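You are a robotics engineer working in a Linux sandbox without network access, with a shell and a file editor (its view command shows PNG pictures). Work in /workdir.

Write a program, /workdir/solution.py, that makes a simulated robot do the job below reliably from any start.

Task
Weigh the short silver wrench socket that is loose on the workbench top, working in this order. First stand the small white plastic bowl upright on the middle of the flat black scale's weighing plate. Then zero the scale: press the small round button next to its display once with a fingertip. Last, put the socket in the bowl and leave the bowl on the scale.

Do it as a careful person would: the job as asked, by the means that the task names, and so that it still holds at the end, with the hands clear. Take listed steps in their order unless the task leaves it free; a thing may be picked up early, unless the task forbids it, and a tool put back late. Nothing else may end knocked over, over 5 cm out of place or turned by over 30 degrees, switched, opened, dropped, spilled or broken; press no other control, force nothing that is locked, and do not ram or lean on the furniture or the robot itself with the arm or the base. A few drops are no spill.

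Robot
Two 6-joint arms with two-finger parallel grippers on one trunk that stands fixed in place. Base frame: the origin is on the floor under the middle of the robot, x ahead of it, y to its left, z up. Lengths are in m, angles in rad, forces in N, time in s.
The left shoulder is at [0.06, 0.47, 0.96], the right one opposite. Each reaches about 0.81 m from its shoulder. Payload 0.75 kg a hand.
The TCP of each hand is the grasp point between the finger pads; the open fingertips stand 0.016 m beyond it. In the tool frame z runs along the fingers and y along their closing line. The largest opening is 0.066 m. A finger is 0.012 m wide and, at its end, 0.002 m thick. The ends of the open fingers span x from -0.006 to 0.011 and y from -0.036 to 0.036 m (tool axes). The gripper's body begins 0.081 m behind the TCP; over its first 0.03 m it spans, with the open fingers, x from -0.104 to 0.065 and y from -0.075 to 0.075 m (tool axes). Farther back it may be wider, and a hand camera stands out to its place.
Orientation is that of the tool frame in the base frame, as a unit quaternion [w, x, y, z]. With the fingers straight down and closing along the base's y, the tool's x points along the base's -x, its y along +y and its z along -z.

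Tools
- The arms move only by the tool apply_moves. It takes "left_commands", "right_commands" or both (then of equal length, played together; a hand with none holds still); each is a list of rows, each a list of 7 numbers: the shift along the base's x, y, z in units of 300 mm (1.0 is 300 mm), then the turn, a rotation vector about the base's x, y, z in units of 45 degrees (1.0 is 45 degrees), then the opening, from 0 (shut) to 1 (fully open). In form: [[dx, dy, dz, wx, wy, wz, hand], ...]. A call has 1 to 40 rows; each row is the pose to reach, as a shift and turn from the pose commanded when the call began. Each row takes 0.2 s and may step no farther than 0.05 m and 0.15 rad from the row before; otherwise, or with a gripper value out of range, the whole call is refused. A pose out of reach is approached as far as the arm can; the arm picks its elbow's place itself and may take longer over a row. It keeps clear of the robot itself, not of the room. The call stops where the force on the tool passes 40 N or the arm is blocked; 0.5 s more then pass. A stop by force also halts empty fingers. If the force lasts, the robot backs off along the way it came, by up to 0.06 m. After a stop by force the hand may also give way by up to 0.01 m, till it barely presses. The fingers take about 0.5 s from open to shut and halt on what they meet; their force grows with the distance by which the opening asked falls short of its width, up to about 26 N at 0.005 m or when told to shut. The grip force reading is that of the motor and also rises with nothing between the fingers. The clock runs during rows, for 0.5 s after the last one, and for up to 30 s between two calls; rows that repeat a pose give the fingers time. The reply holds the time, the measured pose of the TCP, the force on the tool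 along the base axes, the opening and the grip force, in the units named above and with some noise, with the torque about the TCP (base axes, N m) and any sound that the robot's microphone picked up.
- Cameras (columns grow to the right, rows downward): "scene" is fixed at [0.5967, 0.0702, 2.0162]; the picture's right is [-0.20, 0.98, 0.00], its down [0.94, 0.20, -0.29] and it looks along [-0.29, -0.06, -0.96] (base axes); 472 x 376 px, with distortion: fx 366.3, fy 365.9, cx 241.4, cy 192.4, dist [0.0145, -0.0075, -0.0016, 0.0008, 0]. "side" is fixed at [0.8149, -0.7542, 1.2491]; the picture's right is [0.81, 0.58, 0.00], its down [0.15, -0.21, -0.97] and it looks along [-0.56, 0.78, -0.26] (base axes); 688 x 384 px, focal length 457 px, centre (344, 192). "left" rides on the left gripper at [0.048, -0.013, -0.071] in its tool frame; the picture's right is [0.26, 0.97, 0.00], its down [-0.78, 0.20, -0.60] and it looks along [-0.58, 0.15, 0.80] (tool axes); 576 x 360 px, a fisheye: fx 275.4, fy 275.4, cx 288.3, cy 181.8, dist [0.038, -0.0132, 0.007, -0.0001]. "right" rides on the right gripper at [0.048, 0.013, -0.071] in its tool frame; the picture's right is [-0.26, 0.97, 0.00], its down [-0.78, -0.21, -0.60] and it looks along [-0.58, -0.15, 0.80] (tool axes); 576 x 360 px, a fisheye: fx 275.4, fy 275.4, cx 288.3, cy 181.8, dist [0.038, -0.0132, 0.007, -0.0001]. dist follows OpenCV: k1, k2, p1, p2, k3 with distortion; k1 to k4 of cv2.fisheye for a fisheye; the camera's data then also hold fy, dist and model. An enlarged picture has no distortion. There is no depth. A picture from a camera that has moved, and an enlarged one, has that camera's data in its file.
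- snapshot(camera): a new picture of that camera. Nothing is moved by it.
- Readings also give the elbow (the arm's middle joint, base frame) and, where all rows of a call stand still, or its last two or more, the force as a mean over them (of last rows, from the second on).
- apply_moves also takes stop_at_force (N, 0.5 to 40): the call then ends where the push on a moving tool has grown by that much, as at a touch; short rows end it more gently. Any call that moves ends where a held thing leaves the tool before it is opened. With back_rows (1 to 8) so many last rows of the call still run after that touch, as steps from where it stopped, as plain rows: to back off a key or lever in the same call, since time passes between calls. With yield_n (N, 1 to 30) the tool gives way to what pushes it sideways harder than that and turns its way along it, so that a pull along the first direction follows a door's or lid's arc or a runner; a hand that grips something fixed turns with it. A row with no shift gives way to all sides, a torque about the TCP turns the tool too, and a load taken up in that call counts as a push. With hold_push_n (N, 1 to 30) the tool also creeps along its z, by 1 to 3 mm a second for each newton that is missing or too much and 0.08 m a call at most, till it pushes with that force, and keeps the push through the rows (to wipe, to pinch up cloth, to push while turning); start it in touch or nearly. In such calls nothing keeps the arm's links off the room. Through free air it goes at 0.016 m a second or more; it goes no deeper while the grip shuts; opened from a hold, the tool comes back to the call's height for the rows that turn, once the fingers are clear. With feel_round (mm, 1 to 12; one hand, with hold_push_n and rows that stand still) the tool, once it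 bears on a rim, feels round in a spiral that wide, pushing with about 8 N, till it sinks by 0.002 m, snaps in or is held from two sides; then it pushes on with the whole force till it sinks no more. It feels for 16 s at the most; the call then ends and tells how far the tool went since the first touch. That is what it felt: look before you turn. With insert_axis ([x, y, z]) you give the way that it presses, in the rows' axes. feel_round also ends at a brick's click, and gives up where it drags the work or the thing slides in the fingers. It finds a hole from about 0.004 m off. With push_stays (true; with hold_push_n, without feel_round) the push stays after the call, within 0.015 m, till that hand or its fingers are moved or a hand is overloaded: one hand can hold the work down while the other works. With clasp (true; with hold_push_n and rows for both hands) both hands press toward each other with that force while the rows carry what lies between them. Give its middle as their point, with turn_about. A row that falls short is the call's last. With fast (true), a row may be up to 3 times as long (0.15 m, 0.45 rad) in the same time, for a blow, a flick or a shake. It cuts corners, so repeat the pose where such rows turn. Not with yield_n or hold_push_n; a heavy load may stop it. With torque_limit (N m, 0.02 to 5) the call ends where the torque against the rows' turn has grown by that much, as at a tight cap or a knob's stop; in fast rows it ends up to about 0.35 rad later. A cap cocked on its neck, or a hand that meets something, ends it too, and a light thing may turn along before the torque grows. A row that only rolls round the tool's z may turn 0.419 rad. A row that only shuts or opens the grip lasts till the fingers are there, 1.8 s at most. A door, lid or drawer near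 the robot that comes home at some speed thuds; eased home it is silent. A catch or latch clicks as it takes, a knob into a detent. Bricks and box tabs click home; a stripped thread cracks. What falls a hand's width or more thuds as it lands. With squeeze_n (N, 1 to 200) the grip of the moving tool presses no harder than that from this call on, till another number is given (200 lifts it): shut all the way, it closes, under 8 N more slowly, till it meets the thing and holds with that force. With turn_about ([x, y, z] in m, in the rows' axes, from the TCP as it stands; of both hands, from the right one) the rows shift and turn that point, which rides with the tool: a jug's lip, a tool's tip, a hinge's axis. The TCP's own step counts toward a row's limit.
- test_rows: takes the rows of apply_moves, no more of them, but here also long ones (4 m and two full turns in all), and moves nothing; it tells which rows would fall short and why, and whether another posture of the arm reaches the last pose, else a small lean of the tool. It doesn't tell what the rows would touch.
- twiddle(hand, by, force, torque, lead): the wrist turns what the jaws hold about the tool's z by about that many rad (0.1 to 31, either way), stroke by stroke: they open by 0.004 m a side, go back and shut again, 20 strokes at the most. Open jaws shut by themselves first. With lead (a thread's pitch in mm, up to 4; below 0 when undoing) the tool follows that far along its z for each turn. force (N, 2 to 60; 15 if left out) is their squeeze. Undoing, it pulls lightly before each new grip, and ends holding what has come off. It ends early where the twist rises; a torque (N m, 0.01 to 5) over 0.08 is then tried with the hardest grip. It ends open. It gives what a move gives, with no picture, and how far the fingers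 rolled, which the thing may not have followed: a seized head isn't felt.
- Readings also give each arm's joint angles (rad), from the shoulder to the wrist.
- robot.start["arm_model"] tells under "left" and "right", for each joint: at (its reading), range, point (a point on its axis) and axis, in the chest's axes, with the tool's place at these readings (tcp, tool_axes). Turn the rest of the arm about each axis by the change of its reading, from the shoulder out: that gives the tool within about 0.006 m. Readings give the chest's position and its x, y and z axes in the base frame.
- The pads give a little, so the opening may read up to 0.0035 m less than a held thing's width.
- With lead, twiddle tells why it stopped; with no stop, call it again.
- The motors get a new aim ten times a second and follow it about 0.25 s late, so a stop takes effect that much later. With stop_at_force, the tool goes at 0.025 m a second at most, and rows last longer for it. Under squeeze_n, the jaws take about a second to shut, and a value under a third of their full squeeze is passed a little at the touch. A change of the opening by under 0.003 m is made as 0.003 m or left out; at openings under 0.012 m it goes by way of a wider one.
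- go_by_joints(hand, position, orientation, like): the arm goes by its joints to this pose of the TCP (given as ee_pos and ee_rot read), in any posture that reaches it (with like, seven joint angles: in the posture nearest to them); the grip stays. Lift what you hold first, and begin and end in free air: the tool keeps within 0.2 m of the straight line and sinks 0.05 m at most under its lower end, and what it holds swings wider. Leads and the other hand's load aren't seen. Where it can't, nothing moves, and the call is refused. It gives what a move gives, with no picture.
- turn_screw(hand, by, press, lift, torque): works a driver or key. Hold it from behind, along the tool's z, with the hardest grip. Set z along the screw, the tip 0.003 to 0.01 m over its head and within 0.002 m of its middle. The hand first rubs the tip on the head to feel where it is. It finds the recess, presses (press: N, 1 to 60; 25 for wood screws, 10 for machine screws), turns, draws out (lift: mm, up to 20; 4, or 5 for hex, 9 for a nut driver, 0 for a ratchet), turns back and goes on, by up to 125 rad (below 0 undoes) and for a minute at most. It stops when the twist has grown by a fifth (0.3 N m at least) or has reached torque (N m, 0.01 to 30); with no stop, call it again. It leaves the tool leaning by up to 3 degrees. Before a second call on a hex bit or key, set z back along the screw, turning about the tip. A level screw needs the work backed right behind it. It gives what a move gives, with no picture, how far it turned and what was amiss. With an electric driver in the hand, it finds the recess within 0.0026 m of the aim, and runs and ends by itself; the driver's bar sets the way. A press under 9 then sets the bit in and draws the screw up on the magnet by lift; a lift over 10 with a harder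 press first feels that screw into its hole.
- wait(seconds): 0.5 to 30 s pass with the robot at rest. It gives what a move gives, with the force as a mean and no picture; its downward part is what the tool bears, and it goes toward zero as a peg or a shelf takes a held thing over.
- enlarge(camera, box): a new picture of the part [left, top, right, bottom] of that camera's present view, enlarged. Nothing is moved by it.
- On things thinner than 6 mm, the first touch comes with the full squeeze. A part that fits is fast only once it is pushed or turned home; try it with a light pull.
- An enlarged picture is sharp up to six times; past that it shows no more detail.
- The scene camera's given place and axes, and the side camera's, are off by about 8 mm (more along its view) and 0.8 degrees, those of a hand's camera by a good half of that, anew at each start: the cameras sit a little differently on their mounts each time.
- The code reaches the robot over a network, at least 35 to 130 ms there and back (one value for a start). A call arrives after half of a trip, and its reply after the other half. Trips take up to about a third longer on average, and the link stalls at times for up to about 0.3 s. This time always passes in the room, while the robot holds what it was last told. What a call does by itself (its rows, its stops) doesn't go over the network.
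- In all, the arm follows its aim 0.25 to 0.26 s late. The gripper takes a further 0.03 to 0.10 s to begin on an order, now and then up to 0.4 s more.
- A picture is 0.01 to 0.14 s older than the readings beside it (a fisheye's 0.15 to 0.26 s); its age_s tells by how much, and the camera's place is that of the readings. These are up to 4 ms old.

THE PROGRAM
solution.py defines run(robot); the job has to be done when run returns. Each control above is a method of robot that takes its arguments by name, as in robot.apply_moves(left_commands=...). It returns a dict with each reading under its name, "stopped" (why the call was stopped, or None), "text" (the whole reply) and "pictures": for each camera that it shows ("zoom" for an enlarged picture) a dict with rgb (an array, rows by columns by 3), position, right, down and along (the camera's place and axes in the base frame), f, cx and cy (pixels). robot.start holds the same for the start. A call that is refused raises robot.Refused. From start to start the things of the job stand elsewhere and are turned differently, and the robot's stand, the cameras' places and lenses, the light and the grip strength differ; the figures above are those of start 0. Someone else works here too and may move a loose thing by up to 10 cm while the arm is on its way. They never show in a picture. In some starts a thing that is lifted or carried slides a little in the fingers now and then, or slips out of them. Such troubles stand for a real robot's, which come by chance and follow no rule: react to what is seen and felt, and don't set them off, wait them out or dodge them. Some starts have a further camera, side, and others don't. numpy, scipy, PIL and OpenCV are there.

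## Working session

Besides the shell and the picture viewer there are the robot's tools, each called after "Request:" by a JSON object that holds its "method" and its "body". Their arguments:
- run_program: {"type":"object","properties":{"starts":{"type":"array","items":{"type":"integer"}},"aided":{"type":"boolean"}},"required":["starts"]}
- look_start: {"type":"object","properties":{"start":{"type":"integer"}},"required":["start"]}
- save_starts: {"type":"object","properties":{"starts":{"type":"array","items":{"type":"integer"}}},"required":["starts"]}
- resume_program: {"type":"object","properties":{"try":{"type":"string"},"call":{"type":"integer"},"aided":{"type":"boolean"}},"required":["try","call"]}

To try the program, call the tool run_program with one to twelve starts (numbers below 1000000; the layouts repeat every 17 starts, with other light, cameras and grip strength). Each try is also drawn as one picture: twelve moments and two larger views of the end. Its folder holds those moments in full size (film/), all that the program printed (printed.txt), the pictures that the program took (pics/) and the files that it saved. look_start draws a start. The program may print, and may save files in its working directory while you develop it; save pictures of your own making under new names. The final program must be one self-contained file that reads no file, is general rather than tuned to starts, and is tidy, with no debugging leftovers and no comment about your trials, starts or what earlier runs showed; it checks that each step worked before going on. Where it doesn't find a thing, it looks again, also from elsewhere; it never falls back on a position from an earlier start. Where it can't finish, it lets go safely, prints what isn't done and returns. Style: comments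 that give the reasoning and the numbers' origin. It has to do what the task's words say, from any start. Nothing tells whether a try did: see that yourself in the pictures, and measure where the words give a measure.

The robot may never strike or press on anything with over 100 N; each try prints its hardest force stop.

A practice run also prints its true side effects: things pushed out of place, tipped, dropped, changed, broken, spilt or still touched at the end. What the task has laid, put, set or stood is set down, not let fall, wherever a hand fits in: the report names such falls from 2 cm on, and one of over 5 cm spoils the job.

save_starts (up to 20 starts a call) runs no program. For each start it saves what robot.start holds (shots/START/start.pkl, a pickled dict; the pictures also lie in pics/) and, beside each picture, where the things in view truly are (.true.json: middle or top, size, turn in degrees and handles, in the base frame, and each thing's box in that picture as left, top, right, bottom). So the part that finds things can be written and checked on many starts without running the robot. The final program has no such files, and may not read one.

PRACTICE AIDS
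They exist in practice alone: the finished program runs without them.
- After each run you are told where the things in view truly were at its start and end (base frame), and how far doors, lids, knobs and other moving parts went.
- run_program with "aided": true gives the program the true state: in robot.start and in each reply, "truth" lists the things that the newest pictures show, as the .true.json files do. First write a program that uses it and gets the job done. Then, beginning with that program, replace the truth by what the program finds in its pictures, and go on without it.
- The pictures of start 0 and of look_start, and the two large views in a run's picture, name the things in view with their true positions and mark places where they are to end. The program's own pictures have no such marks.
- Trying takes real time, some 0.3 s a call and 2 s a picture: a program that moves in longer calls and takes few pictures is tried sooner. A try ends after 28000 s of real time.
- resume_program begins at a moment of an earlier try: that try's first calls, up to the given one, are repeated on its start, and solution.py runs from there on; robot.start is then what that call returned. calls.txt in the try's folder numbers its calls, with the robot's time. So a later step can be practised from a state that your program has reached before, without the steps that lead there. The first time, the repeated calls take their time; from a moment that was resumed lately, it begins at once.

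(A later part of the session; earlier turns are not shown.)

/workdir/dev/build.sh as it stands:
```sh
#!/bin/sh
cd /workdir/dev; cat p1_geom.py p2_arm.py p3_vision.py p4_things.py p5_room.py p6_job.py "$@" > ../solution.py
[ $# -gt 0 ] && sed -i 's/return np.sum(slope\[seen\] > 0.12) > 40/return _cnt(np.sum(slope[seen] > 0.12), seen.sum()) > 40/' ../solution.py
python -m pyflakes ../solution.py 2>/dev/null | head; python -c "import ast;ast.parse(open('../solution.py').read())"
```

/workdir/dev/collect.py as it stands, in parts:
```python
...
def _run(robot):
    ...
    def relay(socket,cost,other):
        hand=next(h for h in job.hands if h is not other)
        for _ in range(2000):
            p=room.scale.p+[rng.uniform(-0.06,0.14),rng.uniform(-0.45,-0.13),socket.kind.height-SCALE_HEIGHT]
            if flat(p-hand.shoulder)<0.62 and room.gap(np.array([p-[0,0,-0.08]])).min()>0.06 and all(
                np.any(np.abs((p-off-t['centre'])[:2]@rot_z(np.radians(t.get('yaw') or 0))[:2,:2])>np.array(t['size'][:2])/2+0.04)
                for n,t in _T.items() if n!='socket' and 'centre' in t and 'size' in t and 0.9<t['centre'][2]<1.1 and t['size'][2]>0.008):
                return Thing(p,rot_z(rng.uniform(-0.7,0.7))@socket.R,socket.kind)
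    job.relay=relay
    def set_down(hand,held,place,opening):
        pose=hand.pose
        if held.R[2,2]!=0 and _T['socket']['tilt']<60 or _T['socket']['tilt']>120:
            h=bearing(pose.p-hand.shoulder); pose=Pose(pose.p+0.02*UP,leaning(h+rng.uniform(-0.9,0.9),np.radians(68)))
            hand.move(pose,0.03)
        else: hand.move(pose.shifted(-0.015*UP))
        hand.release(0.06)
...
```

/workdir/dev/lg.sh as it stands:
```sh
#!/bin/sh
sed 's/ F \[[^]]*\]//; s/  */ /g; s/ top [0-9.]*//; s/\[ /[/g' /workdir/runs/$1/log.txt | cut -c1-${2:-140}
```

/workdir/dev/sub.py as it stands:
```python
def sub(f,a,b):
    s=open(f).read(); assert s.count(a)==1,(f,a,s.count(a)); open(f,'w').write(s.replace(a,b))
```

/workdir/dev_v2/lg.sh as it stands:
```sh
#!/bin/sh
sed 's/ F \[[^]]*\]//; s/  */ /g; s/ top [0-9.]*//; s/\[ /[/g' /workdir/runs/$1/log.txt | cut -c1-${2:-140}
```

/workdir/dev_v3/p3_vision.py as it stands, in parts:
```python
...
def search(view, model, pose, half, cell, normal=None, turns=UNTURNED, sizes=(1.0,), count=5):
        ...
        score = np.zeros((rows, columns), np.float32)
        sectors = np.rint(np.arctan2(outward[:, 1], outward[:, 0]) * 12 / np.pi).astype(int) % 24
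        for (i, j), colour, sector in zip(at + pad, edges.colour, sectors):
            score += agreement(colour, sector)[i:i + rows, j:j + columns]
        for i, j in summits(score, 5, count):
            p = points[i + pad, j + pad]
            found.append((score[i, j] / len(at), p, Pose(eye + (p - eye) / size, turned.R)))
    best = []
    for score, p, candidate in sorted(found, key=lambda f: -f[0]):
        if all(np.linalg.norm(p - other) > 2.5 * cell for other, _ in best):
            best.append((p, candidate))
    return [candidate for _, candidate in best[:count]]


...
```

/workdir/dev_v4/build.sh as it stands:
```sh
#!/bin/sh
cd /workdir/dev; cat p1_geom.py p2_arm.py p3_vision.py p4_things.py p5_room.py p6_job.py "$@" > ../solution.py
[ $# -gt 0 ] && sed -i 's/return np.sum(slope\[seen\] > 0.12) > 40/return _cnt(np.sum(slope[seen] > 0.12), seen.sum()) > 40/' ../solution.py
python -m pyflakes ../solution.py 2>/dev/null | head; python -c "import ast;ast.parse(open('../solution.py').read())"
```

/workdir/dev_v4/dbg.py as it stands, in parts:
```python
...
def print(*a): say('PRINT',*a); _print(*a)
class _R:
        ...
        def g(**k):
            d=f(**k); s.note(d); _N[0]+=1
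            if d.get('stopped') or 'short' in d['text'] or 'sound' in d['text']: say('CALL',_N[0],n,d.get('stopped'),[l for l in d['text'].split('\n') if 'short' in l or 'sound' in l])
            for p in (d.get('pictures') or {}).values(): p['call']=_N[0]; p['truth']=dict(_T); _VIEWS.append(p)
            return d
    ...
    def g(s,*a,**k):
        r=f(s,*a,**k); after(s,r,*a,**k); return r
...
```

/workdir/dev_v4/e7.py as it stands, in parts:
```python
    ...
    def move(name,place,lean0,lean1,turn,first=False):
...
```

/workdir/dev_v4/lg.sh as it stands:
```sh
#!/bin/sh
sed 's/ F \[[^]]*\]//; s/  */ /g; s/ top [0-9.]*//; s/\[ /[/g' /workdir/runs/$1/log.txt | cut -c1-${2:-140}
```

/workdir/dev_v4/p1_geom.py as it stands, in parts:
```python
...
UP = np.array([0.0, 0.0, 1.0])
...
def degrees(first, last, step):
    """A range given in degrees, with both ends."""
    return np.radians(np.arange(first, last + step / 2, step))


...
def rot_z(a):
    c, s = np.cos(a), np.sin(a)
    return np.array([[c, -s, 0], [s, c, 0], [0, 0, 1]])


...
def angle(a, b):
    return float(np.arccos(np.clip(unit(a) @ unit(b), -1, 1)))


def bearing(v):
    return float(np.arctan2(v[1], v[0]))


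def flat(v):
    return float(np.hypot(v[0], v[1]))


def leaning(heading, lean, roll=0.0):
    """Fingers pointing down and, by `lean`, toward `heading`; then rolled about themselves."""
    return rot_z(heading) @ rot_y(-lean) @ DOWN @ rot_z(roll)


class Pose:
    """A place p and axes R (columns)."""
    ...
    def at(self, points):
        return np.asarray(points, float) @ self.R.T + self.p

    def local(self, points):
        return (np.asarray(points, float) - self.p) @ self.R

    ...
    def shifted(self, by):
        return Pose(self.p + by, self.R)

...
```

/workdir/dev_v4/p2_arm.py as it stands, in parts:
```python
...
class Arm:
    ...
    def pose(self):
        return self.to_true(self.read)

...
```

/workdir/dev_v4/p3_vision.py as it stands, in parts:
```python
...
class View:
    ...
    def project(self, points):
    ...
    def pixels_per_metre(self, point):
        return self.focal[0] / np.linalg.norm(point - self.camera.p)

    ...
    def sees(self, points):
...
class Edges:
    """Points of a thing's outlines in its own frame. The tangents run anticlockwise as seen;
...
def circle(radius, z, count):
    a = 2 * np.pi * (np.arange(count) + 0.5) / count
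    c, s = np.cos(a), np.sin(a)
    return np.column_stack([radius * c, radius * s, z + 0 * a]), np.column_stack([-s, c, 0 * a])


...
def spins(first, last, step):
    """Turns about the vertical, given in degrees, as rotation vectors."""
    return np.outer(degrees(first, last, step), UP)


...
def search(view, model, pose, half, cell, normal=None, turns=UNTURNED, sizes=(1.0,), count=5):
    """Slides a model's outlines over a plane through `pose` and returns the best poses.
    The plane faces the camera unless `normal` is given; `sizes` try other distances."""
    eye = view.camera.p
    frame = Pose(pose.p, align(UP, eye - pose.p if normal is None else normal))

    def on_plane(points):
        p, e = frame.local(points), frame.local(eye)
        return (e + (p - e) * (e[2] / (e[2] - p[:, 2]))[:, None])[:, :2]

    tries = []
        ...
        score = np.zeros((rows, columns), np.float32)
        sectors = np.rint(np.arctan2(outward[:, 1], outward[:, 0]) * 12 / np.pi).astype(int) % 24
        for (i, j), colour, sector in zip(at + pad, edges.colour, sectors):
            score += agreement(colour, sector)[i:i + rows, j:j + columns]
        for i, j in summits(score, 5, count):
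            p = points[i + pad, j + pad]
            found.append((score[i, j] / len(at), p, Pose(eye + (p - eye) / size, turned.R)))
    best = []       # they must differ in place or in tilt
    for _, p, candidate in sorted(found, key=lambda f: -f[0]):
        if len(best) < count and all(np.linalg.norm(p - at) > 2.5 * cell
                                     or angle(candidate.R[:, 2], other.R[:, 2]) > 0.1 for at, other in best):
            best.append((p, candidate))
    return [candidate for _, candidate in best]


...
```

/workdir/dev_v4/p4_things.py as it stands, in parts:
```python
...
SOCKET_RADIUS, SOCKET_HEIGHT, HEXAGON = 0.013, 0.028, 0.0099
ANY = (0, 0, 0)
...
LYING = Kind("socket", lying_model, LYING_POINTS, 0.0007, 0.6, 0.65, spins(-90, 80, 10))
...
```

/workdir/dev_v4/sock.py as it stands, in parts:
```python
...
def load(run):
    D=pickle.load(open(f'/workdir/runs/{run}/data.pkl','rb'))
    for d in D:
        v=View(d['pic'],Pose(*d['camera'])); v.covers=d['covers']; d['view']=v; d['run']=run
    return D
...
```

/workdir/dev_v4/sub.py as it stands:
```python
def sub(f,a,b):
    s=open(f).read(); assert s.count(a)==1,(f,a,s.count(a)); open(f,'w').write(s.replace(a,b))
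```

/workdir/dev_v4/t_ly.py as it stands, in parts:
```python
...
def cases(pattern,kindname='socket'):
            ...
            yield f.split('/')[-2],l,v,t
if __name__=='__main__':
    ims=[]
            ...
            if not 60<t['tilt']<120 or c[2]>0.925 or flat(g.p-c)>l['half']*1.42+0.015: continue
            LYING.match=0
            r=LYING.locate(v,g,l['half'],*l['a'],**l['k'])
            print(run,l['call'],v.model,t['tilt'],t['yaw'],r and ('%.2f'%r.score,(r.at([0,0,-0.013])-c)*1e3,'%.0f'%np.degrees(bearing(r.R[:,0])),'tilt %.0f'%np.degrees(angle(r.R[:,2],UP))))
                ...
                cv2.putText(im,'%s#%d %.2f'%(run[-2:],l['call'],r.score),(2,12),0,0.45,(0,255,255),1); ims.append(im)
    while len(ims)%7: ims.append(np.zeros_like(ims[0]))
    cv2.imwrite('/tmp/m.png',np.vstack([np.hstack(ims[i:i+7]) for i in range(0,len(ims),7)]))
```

View /tmp/m.png

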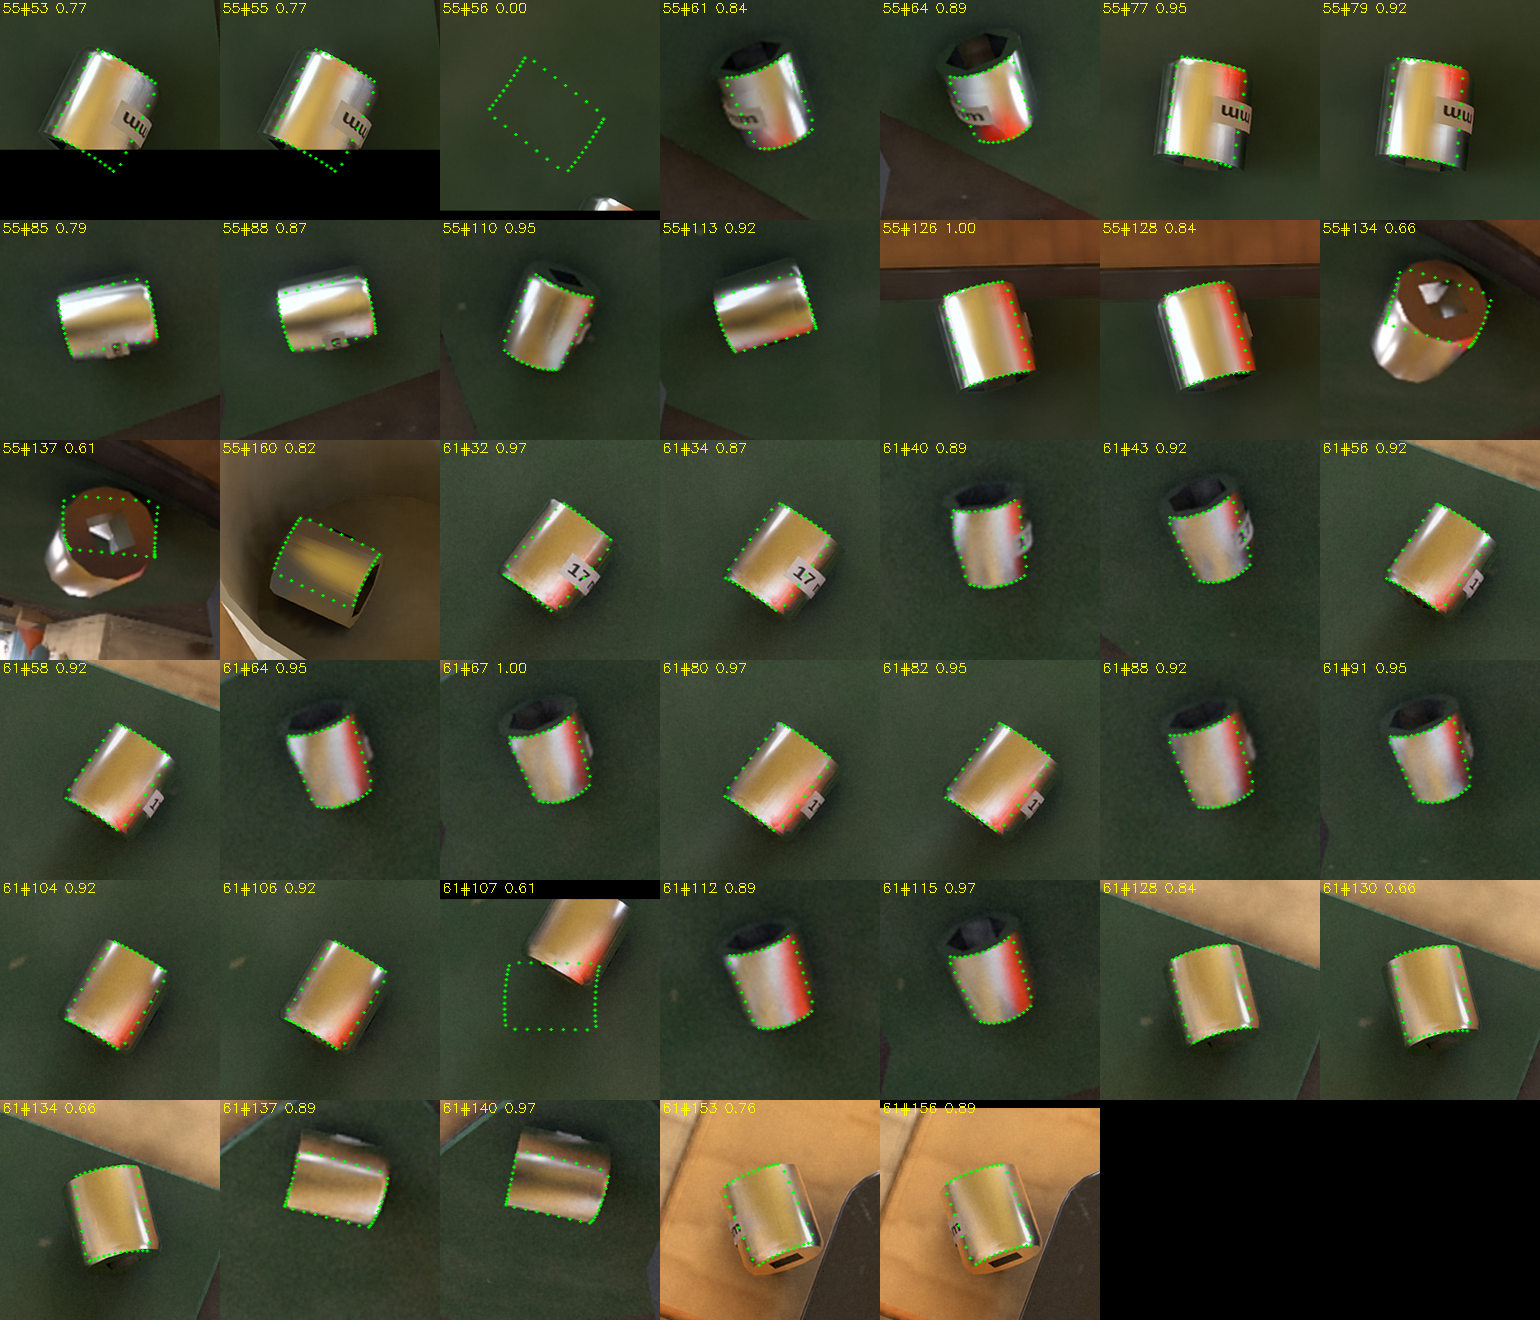

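```bash
cd /workdir/dev; python - <<'EOF'
from sub import sub
sub('collect.py',"""        for _ in range(2000):
""","""        for _ in range(6000):
            off_mat=_<4000
""")
sub('collect.py',"""np.array(t['size'][:2])/2+0.04)""","""np.array(t['size'][:2])/2+(0.035 if t['size'][2]>0.008 else -0.005))""")
sub('collect.py',"""and t['size'][2]>0.008):""","""and (t['size'][2]>0.008 or off_mat and 'mat' in n)):""")
sub('collect.py',"rng.uniform(-0.06,0.14),rng.uniform(-0.45,-0.13)","rng.uniform(-0.085,0.14),rng.uniform(-0.5,-0.12)")
sub('collect.py',"flat(p-hand.shoulder)<0.62","flat(p-hand.shoulder)<0.64")
sub('collect.py',"rot_z(rng.uniform(-0.7,0.7))@socket.R","socket.R")
sub('collect.py',"else: hand.move(pose.shifted(-0.015*UP))","else: hand.move(Pose(pose.p-0.015*UP,leaning(bearing(pose.p-hand.shoulder),0.2,rng.uniform(-0.9,0.9))))")
EOF
./build.sh dbg.py collect.py
```

```text
(no output)
```

Request:
{"method": "run_program", "body": {"starts": [0,3,5,7,9,12], "aided": true}}

```text
start 0: the program ran to its end; ended at 208 s after 156 calls; force stops 0; side effects: bench socket on the floor; picture: runs/021_start0/film.png
truly, at the start (base frame, m): plastic bowl middle [0.417, 0.069, 0.938], turned -72.0 degrees; parts scale pan top [0.488, -0.11, 0.918], turned -90.0 degrees; parts scale tare button middle [0.384, -0.165, 0.919], slid to -0.0 (shut 0.0, open 0.002); socket middle [0.533, -0.36, 0.92], turned 90.0 degrees; parts scale middle [0.47, -0.11, 0.909], turned -90.0 degrees; woodworking vise jaw middle [0.275, -0.37, 0.835], slid to 0.0 (shut -0.12, open 0.044); green mat middle [0.515, -0.41, 0.904], turned -90.0 degrees; ball-peen hammer middle [0.568, 0.425, 0.913], turned -6.0 degrees
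truly, at the end (base frame, m): plastic bowl middle [0.417, 0.069, 0.938], turned -72.0 degrees; parts scale pan top [0.488, -0.11, 0.918], turned -90.0 degrees; parts scale tare button middle [0.384, -0.165, 0.919], slid to -0.0 (shut 0.0, open 0.002); socket middle [0.139, -0.22, 0.018], turned 33.0 degrees; woodworking vise jaw middle [0.275, -0.37, 0.835], slid to 0.0 (shut -0.12, open 0.044); pliers jaw middle [0.473, -0.623, 0.908], turned to 0.0 degrees (shut 0.0, open 28.0); green mat middle [0.515, -0.41, 0.904], turned -90.0 degrees; combination pliers middle [0.475, -0.643, 0.908], turned -8.0 degrees; woodworking vise handle middle [0.222, -0.374, 0.741], turned to 0.0 degrees (shut 0.0, open 360.0)
truly, parts that move: parts scale tare button slides from 0 (shut) to 2 (open) mm: -0 at the start, -0 to -0 on the way, -0 at the end; woodworking vise jaw slides from -120 (shut) to 44 (open) mm: 0 at the start, 0 to 0 on the way, 0 at the end; pliers jaw turns from 0 (shut) to 28 (open) degrees: 0 at the start, 0 to 0 on the way, 0 at the end; woodworking vise handle turns from 0 (shut) to 360 (open) degrees: 0 at the start, 0 to 0 on the way, 0 at the end
Trouble the fingers missed the socket
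Trouble the fingers missed the socket
Trouble the fingers missed the socket

start 3: the program ran to its end; ended at 50 s after 73 calls; force stops 0; side effects: bench socket on the floor; picture: runs/021_start3/film.png
truly, at the start (base frame, m): plastic bowl middle [0.512, 0.129, 0.938], turned -105.0 degrees; parts scale pan top [0.588, -0.06, 0.918], turned -90.0 degrees; parts scale tare button middle [0.484, -0.115, 0.919], slid to -0.0 (shut 0.0, open 0.002); socket middle [0.661, -0.343, 0.92], turned -164.0 degrees; woodworking vise jaw middle [0.375, -0.32, 0.835], slid to 0.0 (shut -0.12, open 0.044); parts scale middle [0.57, -0.06, 0.909], turned -90.0 degrees; green mat middle [0.615, -0.36, 0.904], turned -90.0 degrees; woodworking vise handle middle [0.322, -0.324, 0.741], turned to 0.0 degrees (shut 0.0, open 360.0)
truly, at the end (base frame, m): plastic bowl middle [0.512, 0.129, 0.938], turned -105.0 degrees; parts scale pan top [0.588, -0.06, 0.918], turned -90.0 degrees; parts scale tare button middle [0.484, -0.115, 0.919], slid to -0.0 (shut 0.0, open 0.002); socket middle [0.645, -1.046, 0.013], turned -10.0 degrees; woodworking vise jaw middle [0.375, -0.32, 0.835], slid to 0.0 (shut -0.12, open 0.044); pliers jaw middle [0.573, -0.573, 0.908], turned to 0.0 degrees (shut 0.0, open 28.0); combination pliers middle [0.575, -0.593, 0.908], turned -8.0 degrees; woodworking vise handle middle [0.322, -0.324, 0.741], turned to 0.0 degrees (shut 0.0, open 360.0)
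truly, parts that move: parts scale tare button slides from 0 (shut) to 2 (open) mm: -0 at the start, -0 to -0 on the way, -0 at the end; woodworking vise jaw slides from -120 (shut) to 44 (open) mm: 0 at the start, 0 to 0 on the way, 0 at the end; woodworking vise handle turns from 0 (shut) to 360 (open) degrees: 0 at the start, 0 to 0 on the way, 0 at the end; pliers jaw turns from 0 (shut) to 28 (open) degrees: 0 at the start, 0 to 0 on the way, 0 at the end
Trouble no hand can reach the socket
Trouble no hand can reach the socket
Trouble no hand can reach the socket
Trouble no hand can reach the socket
Trouble no hand can reach the socket

start 5: the program ran to its end; ended at 260 s after 161 calls; force stops 0; side effects: none; picture: runs/021_start5/film.png
truly, at the start (base frame, m): plastic bowl middle [0.477, 0.134, 0.938], turned 83.0 degrees; parts scale pan top [0.538, -0.06, 0.918], turned -90.0 degrees; parts scale tare button middle [0.434, -0.115, 0.919], slid to -0.0 (shut 0.0, open 0.002); socket middle [0.613, -0.349, 0.92], turned -170.0 degrees; parts scale middle [0.52, -0.06, 0.909], turned -90.0 degrees; woodworking vise jaw middle [0.325, -0.32, 0.835], slid to 0.0 (shut -0.12, open 0.044)
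truly, at the end (base frame, m): plastic bowl middle [0.477, 0.134, 0.938], turned 83.0 degrees; parts scale pan top [0.538, -0.06, 0.918], turned -90.0 degrees; parts scale tare button middle [0.434, -0.115, 0.919], slid to -0.0 (shut 0.0, open 0.002); socket middle [0.58, -0.528, 0.916], turned -152.0 degrees; woodworking vise jaw middle [0.325, -0.32, 0.835], slid to 0.0 (shut -0.12, open 0.044); pliers jaw middle [0.523, -0.573, 0.908], turned to 0.0 degrees (shut 0.0, open 28.0); combination pliers middle [0.525, -0.593, 0.908], turned -8.0 degrees; green mat middle [0.565, -0.36, 0.904], turned -90.0 degrees; woodworking vise handle middle [0.272, -0.324, 0.741], turned to 0.0 degrees (shut 0.0, open 360.0)
truly, parts that move: parts scale tare button slides from 0 (shut) to 2 (open) mm: -0 at the start, -0 to -0 on the way, -0 at the end; woodworking vise jaw slides from -120 (shut) to 44 (open) mm: 0 at the start, 0 to 0 on the way, 0 at the end; pliers jaw turns from 0 (shut) to 28 (open) degrees: 0 at the start, 0 to 0 on the way, 0 at the end; woodworking vise handle turns from 0 (shut) to 360 (open) degrees: 0 at the start, 0 to 0 on the way, 0 at the end

start 7: the program ran to its end; ended at 239 s after 161 calls; force stops 0; side effects: none; picture: runs/021_start7/film.png
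truly, at the start (base frame, m): plastic bowl middle [0.54, 0.066, 0.938], turned 167.0 degrees; parts scale pan top [0.538, -0.11, 0.918], turned -90.0 degrees; parts scale tare button middle [0.434, -0.165, 0.919], slid to -0.0 (shut 0.0, open 0.002); socket middle [0.602, -0.416, 0.92], turned -126.0 degrees; parts scale middle [0.52, -0.11, 0.909], turned -90.0 degrees; woodworking vise jaw middle [0.325, -0.37, 0.835], slid to 0.0 (shut -0.12, open 0.044); green mat middle [0.565, -0.41, 0.904], turned -90.0 degrees
truly, at the end (base frame, m): plastic bowl middle [0.54, 0.066, 0.938], turned 167.0 degrees; parts scale pan top [0.538, -0.11, 0.918], turned -90.0 degrees; parts scale tare button middle [0.434, -0.165, 0.919], slid to -0.0 (shut 0.0, open 0.002); socket middle [0.465, -0.212, 0.913], turned -108.0 degrees; woodworking vise jaw middle [0.325, -0.37, 0.835], slid to 0.0 (shut -0.12, open 0.044); pliers jaw middle [0.526, -0.61, 0.908], turned to 5.3 degrees (shut 0.0, open 28.0); green mat middle [0.565, -0.41, 0.904], turned -90.0 degrees; combination pliers middle [0.533, -0.624, 0.908], turned 5.0 degrees; woodworking vise handle middle [0.272, -0.374, 0.741], turned to 0.0 degrees (shut 0.0, open 360.0)
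truly, parts that move: parts scale tare button slides from 0 (shut) to 2 (open) mm: -0 at the start, -0 to -0 on the way, -0 at the end; woodworking vise jaw slides from -120 (shut) to 44 (open) mm: 0 at the start, 0 to 0 on the way, 0 at the end; pliers jaw turns from 0 (shut) to 28 (open) degrees: 0 at the start, 0 to 5.3 on the way, 5.3 at the end; woodworking vise handle turns from 0 (shut) to 360 (open) degrees: 0 at the start, 0 to 0 on the way, 0 at the end

start 9: the program ran to its end; ended at 139 s after 111 calls; force stops 5, the hardest at 62 N; side effects: socket was let fall 4 cm into its place; picture: runs/021_start9/film.png
truly, at the start (base frame, m): plastic bowl middle [0.442, 0.288, 0.938], turned 174.0 degrees; parts scale pan top [0.488, 0.09, 0.918], turned -90.0 degrees; parts scale tare button middle [0.384, 0.035, 0.919], slid to -0.0 (shut 0.0, open 0.002); socket middle [0.552, -0.254, 0.92], turned -53.0 degrees; combination pliers middle [0.475, -0.443, 0.908], turned -8.0 degrees; pliers jaw middle [0.473, -0.423, 0.908], turned to 0.0 degrees (shut 0.0, open 28.0); parts scale middle [0.47, 0.09, 0.909], turned -90.0 degrees; green mat middle [0.515, -0.21, 0.904], turned -90.0 degrees; sandpaper sheet middle [0.612, -0.627, 0.903], its own corners [[0.482, -0.541, 0.903], [0.622, -0.783, 0.903], [0.743, -0.713, 0.903], [0.603, -0.471, 0.903]], 100% lying open; wooden lath middle [0.63, -0.61, 0.913], turned -78.0 degrees; woodworking vise jaw middle [0.275, -0.17, 0.835], slid to 0.0 (shut -0.12, open 0.044)
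truly, at the end (base frame, m): plastic bowl middle [0.442, 0.288, 0.938], turned 174.0 degrees; parts scale pan top [0.488, 0.09, 0.918], turned -90.0 degrees; parts scale tare button middle [0.384, 0.035, 0.919], slid to -0.0 (shut 0.0, open 0.002); socket middle [0.375, -0.19, 0.913], turned 157.0 degrees; combination pliers middle [0.475, -0.443, 0.908], turned -8.0 degrees; pliers jaw middle [0.473, -0.423, 0.908], turned to 0.0 degrees (shut 0.0, open 28.0); woodworking vise jaw middle [0.275, -0.17, 0.835], slid to 0.0 (shut -0.12, open 0.044); green mat middle [0.515, -0.21, 0.904], turned -90.0 degrees
truly, parts that move: parts scale tare button slides from 0 (shut) to 2 (open) mm: -0 at the start, -0 to -0 on the way, -0 at the end; pliers jaw turns from 0 (shut) to 28 (open) degrees: 0 at the start, 0 to 0 on the way, 0 at the end; woodworking vise jaw slides from -120 (shut) to 44 (open) mm: 0 at the start, 0 to 0 on the way, 0 at the end; woodworking vise handle turns from 0 (shut) to 360 (open) degrees: 0 at the start, 0 to 0 on the way, 0 at the end
Trouble the right arm was stopped in row 11 (right hand): the force on the tool passed its limit at 42 N (the readings are from after the stop)
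Trouble the right arm was stopped in row 9 (right hand): the force on the tool passed its limit at 40 N (the readings are from after the stop)
Trouble the right arm was stopped in row 8 (right hand): the force on the tool passed its limit at 52 N (the readings are from after the stop)
Trouble the right arm was stopped in row 11 (right hand): the force on the tool passed its limit at 40 N (the readings are from after the stop)
Trouble the right arm was stopped in row 8 (right hand): the force on the tool passed its limit at 62 N (the readings are from after the stop)

start 12: the program ran to its end; ended at 210 s after 158 calls; force stops 0; side effects: none; picture: runs/021_start12/film.png
truly, at the start (base frame, m): plastic bowl middle [0.565, 0.082, 0.938], turned -174.0 degrees; parts scale pan top [0.538, -0.11, 0.918], turned -90.0 degrees; parts scale tare button middle [0.434, -0.165, 0.919], slid to -0.0 (shut 0.0, open 0.002); socket middle [0.632, -0.428, 0.92], turned -134.0 degrees; parts scale middle [0.52, -0.11, 0.909], turned -90.0 degrees; woodworking vise jaw middle [0.325, -0.37, 0.835], slid to 0.0 (shut -0.12, open 0.044); green mat middle [0.565, -0.41, 0.904], turned -90.0 degrees
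truly, at the end (base frame, m): plastic bowl middle [0.565, 0.082, 0.938], turned -174.0 degrees; parts scale pan top [0.538, -0.11, 0.918], turned -90.0 degrees; parts scale tare button middle [0.434, -0.165, 0.919], slid to -0.0 (shut 0.0, open 0.002); socket middle [0.501, -0.571, 0.916], turned -98.0 degrees; woodworking vise jaw middle [0.325, -0.37, 0.835], slid to 0.0 (shut -0.12, open 0.044); pliers jaw middle [0.523, -0.623, 0.908], turned to 0.0 degrees (shut 0.0, open 28.0); green mat middle [0.564, -0.412, 0.904], turned -90.0 degrees; combination pliers middle [0.525, -0.643, 0.908], turned -8.0 degrees; woodworking vise handle middle [0.272, -0.374, 0.741], turned to 0.0 degrees (shut 0.0, open 360.0)
truly, parts that move: parts scale tare button slides from 0 (shut) to 2 (open) mm: -0 at the start, -0 to -0 on the way, -0 at the end; woodworking vise jaw slides from -120 (shut) to 44 (open) mm: 0 at the start, 0 to 0 on the way, 0 at the end; pliers jaw turns from 0 (shut) to 28 (open) degrees: 0 at the start, 0 to 0 on the way, 0 at the end; woodworking vise handle turns from 0 (shut) to 360 (open) degrees: 0 at the start, 0 to 0 on the way, 0 at the end
```

```bash
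cd /workdir/dev; for s in 0 5 7 9 12; do echo "== $s"; grep -h "FIND\|SIGHT\|CALL\|grip 0.0 " ../runs/021_start$s/log.txt | cut -c1-90 | tr -s ' ' | tr '\n' ';' | sed 's/; */; /g' | cut -c1-900; echo; done; ./lg.sh 021_start9 170 | awk '$1>40 && $1<75' | grep -v NONE | head -50
```

```text
== 0
 6.3 FIND True standing 0 [ 3.8 -2. 0. ]; 20.2 grip 0.0 0.0259; 40.6 FIND True lying 90 [ 2.1 -0.8 0. ]; 55.6 grip 0.0 0.0274; 82.0 FIND True lying 103 [1.4 1.2 0. ]; 96.3 grip 0.0 0.0274; 120.1 FIND False standing 0 None; 131.7 SIGHT FAILED the socket is not where it was; 134.9 SIGHT FAILED the socket is not where it was; 139.9 grip 0.0 0.0; 149.9 FIND False standing 0 None; 173.3 grip 0.0 0.0; 184.1 FIND False standing 0 None; 192.1 SIGHT FAILED the socket is not where it was; 195.4 SIGHT FAILED the socket is not where it was; 199.6 grip 0.0 0.0; 206.3 FIND False standing 0 None; 

== 5
 9.9 FIND True standing 0 [5.9 0.8 0. ]; 24.7 grip 0.0 0.0251; 45.9 FIND True lying 90 [ 2.7 -1.2 0. ]; 67.2 grip 0.0 0.0274; 89.8 FIND True lying 90 [3. 0.1 0. ]; 103.2 grip 0.0 0.0274; 124.0 FIND True lying 90 [7.6 0.6 0. ]; 137.3 grip 0.0 0.0274; 166.5 FIND True lying 90 [-0.3 -1.4 0. ]; 180.2 grip 0.0 0.0274; 210.1 FIND True lying 90 [0.5 1.3 0. ]; 225.7 grip 0.0 0.0274; 259.2 FIND True lying 90 [7. 0.9 0. ]; 

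== 7
 6.5 FIND True standing 0 [ 2.5 -1.3 0. ]; 21.1 grip 0.0 0.0254; 44.0 FIND False lying 90 [183.7 377.1 0. ]; 59.8 grip 0.0 0.0232; 81.2 FIND True lying 90 [1.2 0.4 0. ]; 96.5 grip 0.0 0.0275; 128.3 FIND True lying 90 [3.5 1.2 0. ]; 143.1 grip 0.0 0.0252; 163.7 FIND True lying 90 [ 3.6 -0.2 0. ]; 176.8 grip 0.0 0.025; 197.0 FIND True lying 90 [ 1.4 -0.9 0. ]; 212.5 grip 0.0 0.027; 237.6 FIND True lying 90 [2.4 2.7 0. ]; 

== 9
 6.6 FIND True standing 0 [-1.1 -1. 0. ]; 21.8 grip 0.0 0.0258; 43.8 FIND True lying 90 [-1. 0.5 0. ]; 57.1 CALL 44 apply_moves stopped in row 11 (right hand): the force on the tool passed its; 64.6 FIND True lying 90 [-1. 0.5 0. ]; 76.9 CALL 60 apply_moves stopped in row 9 (right hand): the force on the tool passed its ; 84.5 FIND True lying 90 [-1. 0.5 0. ]; 96.7 CALL 76 apply_moves stopped in row 8 (right hand): the force on the tool passed its ; 104.0 FIND True lying 90 [-1. 0.5 0. ]; 113.5 CALL 89 apply_moves stopped in row 11 (right hand): the force on the tool passed its; 121.0 FIND True lying 90 [-1. 0.5 0. ]; 130.0 CALL 102 apply_moves stopped in row 8 (right hand): the force on the tool passed its; 137.5 FIND True lying 90 [-1. 0.5 0. ]; 

== 12
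 6.6 FIND True standing 0 [ 2.5 -0.1 0. ]; 21.4 grip 0.0 0.0252; 43.0 FIND True lying 90 [ 3.1 -0.5 0. ]; 56.4 grip 0.0 0.0256; 74.7 FIND True lying 90 [1.9 0.5 0. ]; 88.1 grip 0.0 0.0252; 109.8 FIND True lying 90 [0.8 0.3 0. ]; 123.0 grip 0.0 0.0252; 142.8 FIND True lying 90 [-0.1 0.5 0. ]; 156.7 grip 0.0 0.0256; 175.8 FIND True lying 90 [1.1 0.7 0. ]; 190.9 grip 0.0 0.0252; 208.7 FIND True lying 90 [ 2.2 -0.8 0. ]; 

 43.8 move#31 r to [270. -461.8 1160.3] lean 0 bend 1.48 err [0.4 -0.1 0.2] w 0.0655
 43.8 locate#35 socket-ly scene OK seen 1.00 match 0.89 -guess [-6.7 -2. -0.6] tilt 0.0 -true [8.3 8. 7.7] 90
 43.8 locate#36 socket-ly scene OK seen 1.00 match 0.79 -guess [-1.7 9.9 6.7] tilt 0.3 -true [445.3 247.9 14.9] 90
 43.8 locate#37 socket-ly scene OK seen 1.00 match 0.74 -guess [25.8 18.6 -13.7] tilt 0.4 -true [500.8 360.6 -5.5] 90
 43.8 find socket [383.3 -182.1 931.6]
 43.8 FIND True lying 90 [-1. 0.5 0. ]
 43.8 plan reach the socket [0.0934, 'right', 0.019] 0.0s
 43.8 plan reach the socket [0.9796] 0.0s
 49.1 move#38 r to [380. -192.1 1007.7] lean 15 bend 1.52 err [0.7 -1.5 -0.6] w 0.0655
 50.2 locate#40 socket-ly hand OK seen 1.00 match 0.76 -guess [5.1 8.9 -33.7] tilt 1.1 -true [13.4 16.9 -27.9] 90
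 50.2 adjust r [4.8 -0.6 33.7] [0. 0. 0.]
 50.2 plan reach the socket [0.9514] 0.0s
 53.2 move#41 r to [380.8 -186.8 963.3] lean 15 bend 1.66 err [-0.1 -0.4 1. ] w 0.0655
 54.3 locate#43 socket-ly hand OK seen 1.00 match 0.76 -guess [11.9 6.6 -5.3] tilt 1.5 -true [20.3 14.5 0.5] 90
 54.3 adjust r [-7.1 -7.1 39. ] [0. 0. 0.]
 57.1 CALL 44 apply_moves stopped in row 11 (right hand): the force on the tool passed its limit at 42 N (the readings are from after the stop); the commanded pose is now
 57.1 PRINT Trouble the right arm was stopped in row 11 (right hand): the force on the tool passed its limit at 42 N (the readings are from after the stop)
 59.6 move#45 r to [378.2 -185.3 1028.5] lean 16 bend 1.50 err [0.4 0.6 8.2] w 0.0497
 63.8 move#46 r to [253. -477.3 1199.3] lean 0 bend 1.48 err [0.4 0.6 0.9] w 0.0655
 64.6 locate#51 socket-ly scene OK seen 1.00 match 0.89 -guess [-6.6 -2. -0.3] tilt 0.0 -true [8.4 8. 7.9] 90
 64.6 locate#52 socket-ly scene OK seen 1.00 match 0.76 -guess [-14.8 12.4 -2. ] tilt 0.1 -true [444.2 350.4 6.3] 90
 64.6 locate#53 socket-ly scene OK seen 1.00 match 0.82 -guess [-16.9 -8.5 2.4] tilt 0.0 -true [438.1 121.5 10.6] 90
 64.6 find socket [383.3 -182.1 931.6]
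 64.6 FIND True lying 90 [-1. 0.5 0. ]
 64.6 plan reach the socket [0.0934, 'right', 0.019] 0.0s
 64.6 plan reach the socket [0.9836] 0.0s
 69.9 move#54 r to [380. -192.1 1007.7] lean 15 bend 1.52 err [-1.6 -1.1 0.3] w 0.0655
 70.9 locate#56 socket-ly hand OK seen 1.00 match 0.79 -guess [-12.5 -3.5 -3.4] tilt 0.4 -true [-4.2 4.4 2.4] 90
 70.9 adjust r [5.4 -3.6 42.4] [0. 0. 0.]
 70.9 plan reach the socket [0.9568] 0.0s
 73.4 move#57 r to [380.8 -186.8 963.3] lean 15 bend 1.66 err [-0.5 -0.8 0. ] w 0.0655
 74.5 locate#59 socket-ly hand OK seen 1.00 match 0.66 -guess [16.2 6. 1.9] tilt 1.4 -true [24.6 13.9 7.7] 90
 74.5 adjust r [-10.8 -9.6 40.5] [0. 0. 0.]
```

```bash
cd /workdir/dev; python - <<'EOF'
from sub import sub
sub('t_ly.py',"            LYING.match=0\n","            key=(run,tuple(np.round(c,2)),v.model)\n            if key in got or flat(g.p-c)>l['half']+0.012: continue\n            got.add(key); LYING.match=0\n")
sub('t_ly.py',"    ims=[]\n","    ims=[]; got=set()\n")
sub('t_ly.py',"while len(ims)%7: ims.append(np.zeros_like(ims[0]))","ims=[cv2.resize(i,(170,170),interpolation=cv2.INTER_AREA) for i in ims]\n    while len(ims)%9: ims.append(np.zeros_like(ims[0]))")
sub('t_ly.py',"ims[i:i+7]) for i in range(0,len(ims),7)","ims[i:i+9]) for i in range(0,len(ims),9)")
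EOF
python t_ly.py '021_*' >/dev/null
```

```text
(no output)
```

View /tmp/m.png

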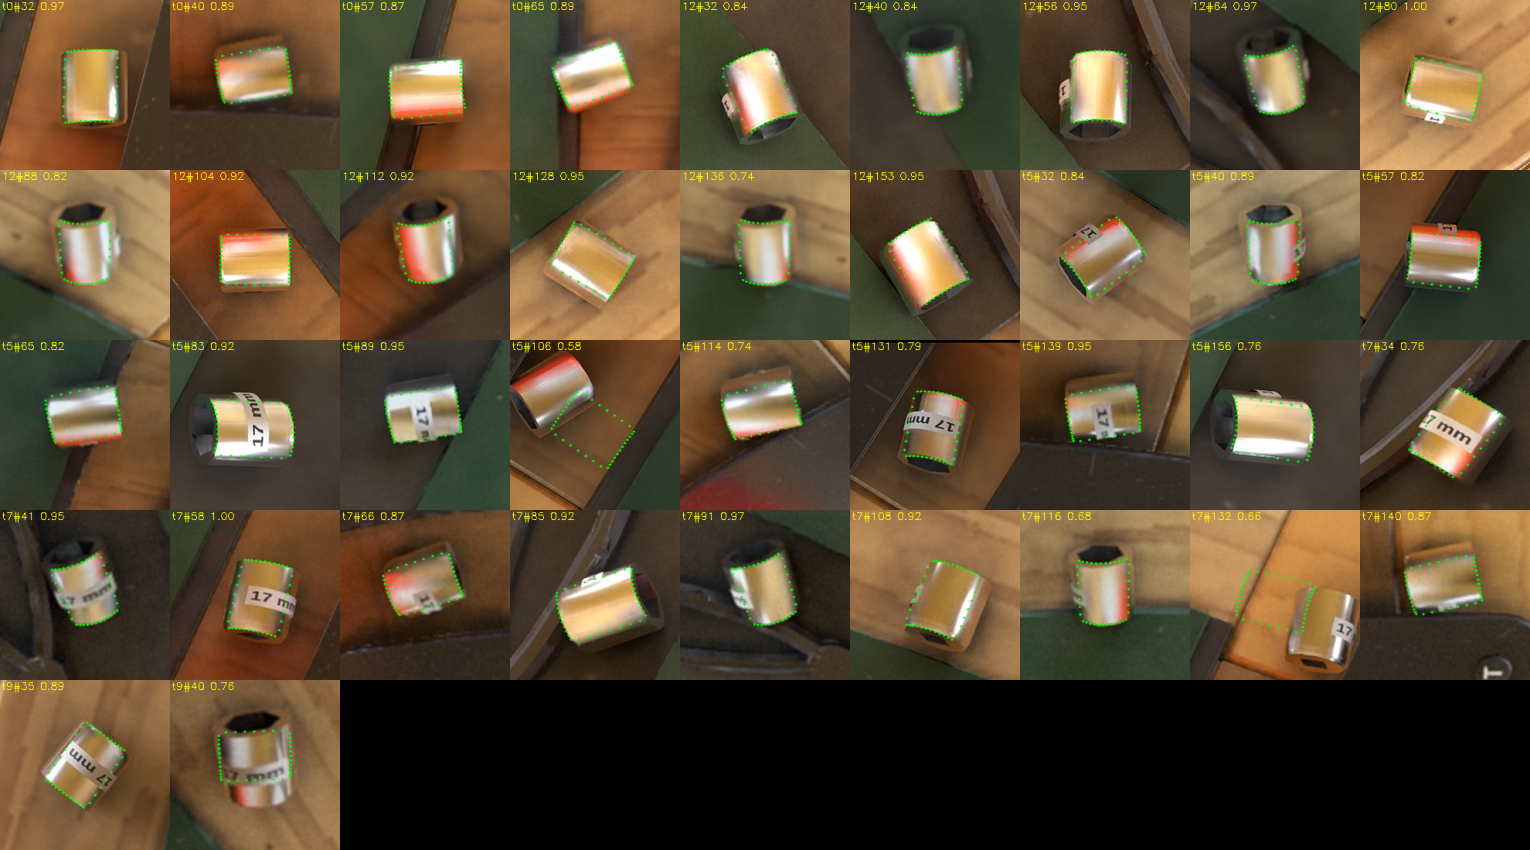

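```bash
cd /workdir/dev; python - <<'EOF'
from sub import sub
sub('p3_vision.py','''    """Slides a model's outlines over a plane through `pose` and returns the best poses.
    The plane faces the camera unless `normal` is given; `sizes` try other distances."""''','''    """Slides a model's outlines over a plane through `pose` and returns the best poses with their
    scores. The plane faces the camera unless `normal` is given; `sizes` try other distances."""''')
sub('p3_vision.py','''    for _, p, candidate in sorted(found, key=lambda f: -f[0]):
        if len(best) < count and all(np.linalg.norm(p - at) > 2.5 * cell
                                     or angle(candidate.R[:, 2], other.R[:, 2]) > 0.1 for at, other in best):
            best.append((p, candidate))
    return [candidate for _, candidate in best]''','''    for score, p, candidate in sorted(found, key=lambda f: -f[0]):
        if len(best) < count and all(np.linalg.norm(p - at) > 2.5 * cell
                                     or angle(candidate.R[:, 2], other.R[:, 2]) > 0.1 for _, at, other in best):
            best.append((score, p, candidate))
    return {candidate: score for score, _, candidate in best}''')
EOF
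cat > t_ly2.py <<'EOF'
exec(open('/workdir/dev/t_ly.py').read().split("if __name__")[0])
# data set: positives (lying socket in view near the guess) and negatives (no socket within 6 cm)
import os
if not os.path.exists('/tmp/ly.pkl'):
    P=[];N=[];got=set(); rng=np.random.default_rng(0)
    for pat in ('014_start19','014_start20','014_start24','019_start61','020_*','021_*'):
        for run,l,v,t in cases(pat):
            c=np.array(t['centre']); g=Pose(*l['guess'])
            if c[2]>0.925 or c[2]<0.8: continue
            ly=60<t['tilt']<120; d=flat(g.p-c)
            key=(run,tuple(np.round(c,2)),v.model,l['half'],tuple(np.round(g.p,2)))
            if key in got: continue
            got.add(key)
            if ly and d<l['half']+0.02: P.append((run,l['call'],v,g,l['half'],t))
            elif d>0.09: N.append((run,l['call'],v,g,l['half'],t))
    pickle.dump((P,N),open('/tmp/ly.pkl','wb'))
P,N=pickle.load(open('/tmp/ly.pkl','rb'))
def tile(v,r,model,text):
    k=170/(0.07*v.pixels_per_metre(r.p)); uv=v.project(r.p)
    M=np.array([[k,0,85-k*uv[0]],[0,k,85-k*uv[1]]]); im=cv2.warpAffine(v.rgb[:,:,::-1].astype(np.uint8),M,(170,170),flags=cv2.INTER_CUBIC)
    for p in v.project(r.at(model(r.local(v.camera.p)).points)): cv2.circle(im,tuple(np.rint((M@[*p,1])*8).astype(int).tolist()),7,(0,255,0),-1,cv2.LINE_AA,3)
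    cv2.putText(im,text,(2,12),0,0.42,(0,255,255),1); return im
def sheet(ims,name='/tmp/m.png'):
    while len(ims)%9: ims.append(np.zeros_like(ims[0]))
    cv2.imwrite(name,np.vstack([np.hstack(ims[i:i+9]) for i in range(0,len(ims),9)]))
def mk(angles,nx,ne,ea=45):
    def model(eye):
        middle = 0.5 * np.arctan2(eye[1], eye[2] + SOCKET_RADIUS)
        def skin(x, a):
            return np.column_stack(np.broadcast_arrays(x, SOCKET_RADIUS * np.sin(middle + a), SOCKET_RADIUS * (np.cos(middle + a) - 1)))
        a, x = np.radians(np.linspace(-ea, ea, ne)), 0.4 * SOCKET_HEIGHT * np.linspace(-1, 1, nx)
        ends = [(skin(end, a), skin(end, a + 0.01) - skin(end, a), ANY) for end in (-SOCKET_HEIGHT / 2, SOCKET_HEIGHT / 2)]
        sides = [(skin(x, side), np.tile([1, 0, 0], (len(x), 1)), ANY) for side in np.radians(angles)]
        return Edges(*ends, *sides)
    return model
def go(model,v,g,half,cell=0.001):
    cell=max(cell,0.8/v.pixels_per_metre(g.p))
    (r,s),=search(v,model,Pose(g.p),(half,half),cell,UP,spins(-90,80,10),count=1).items()
    seen=v.sees(r.at(model(r.local(v.camera.p)).points)).mean()
    return r,s,seen
if __name__=='__main__':
    print(len(P),len(N))
    model=eval(sys.argv[1]); R=[]
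    for run,call,v,g,half,t in P:
        r,s,seen=go(model,v,g,half); dy=(np.degrees(bearing(r.R[:,0]))-t['yaw']+45)%90-45
        R.append((s,seen,dy,run,call,v,r))
    R.sort(key=lambda x:x[0]); print('pos',[(round(float(x[0]),2)) for x in R][:40]); print('median',R[len(R)//2][0])
    Q=[]
    for run,call,v,g,half,t in N:
        r,s,seen=go(model,v,g,half); Q.append((s,seen,0,run,call,v,r))
    Q.sort(key=lambda x:-x[0]); print('neg',[(round(float(x[0]),2)) for x in Q][:20])
    sheet([tile(x[5],x[6],model,'%s#%d %.2f s%.1f'%(x[3][-2:],x[4],x[0],x[1])) for x in R[:36]+Q[:9]])
EOF
time python t_ly2.py 'mk([-52,-35,-18,18,35,52],6,12)'
```

```text
135 140
pos [0.11, 0.25, 0.25, 0.28, 0.33, 0.36, 0.38, 0.39, 0.4, 0.44, 0.46, 0.48, 0.48, 0.49, 0.5, 0.5, 0.51, 0.52, 0.54, 0.54, 0.55, 0.55, 0.55, 0.55, 0.56, 0.56, 0.56, 0.56, 0.56, 0.57, 0.57, 0.58, 0.58, 0.58, 0.58, 0.58, 0.58, 0.58, 0.59, 0.59]
median 0.6363169
neg [0.51, 0.5, 0.5, 0.5, 0.49, 0.47, 0.47, 0.47, 0.47, 0.47, 0.46, 0.45, 0.45, 0.45, 0.45, 0.45, 0.44, 0.44, 0.44, 0.44]
real	0m8.261s
user	0m6.726s
sys	0m1.673s
```

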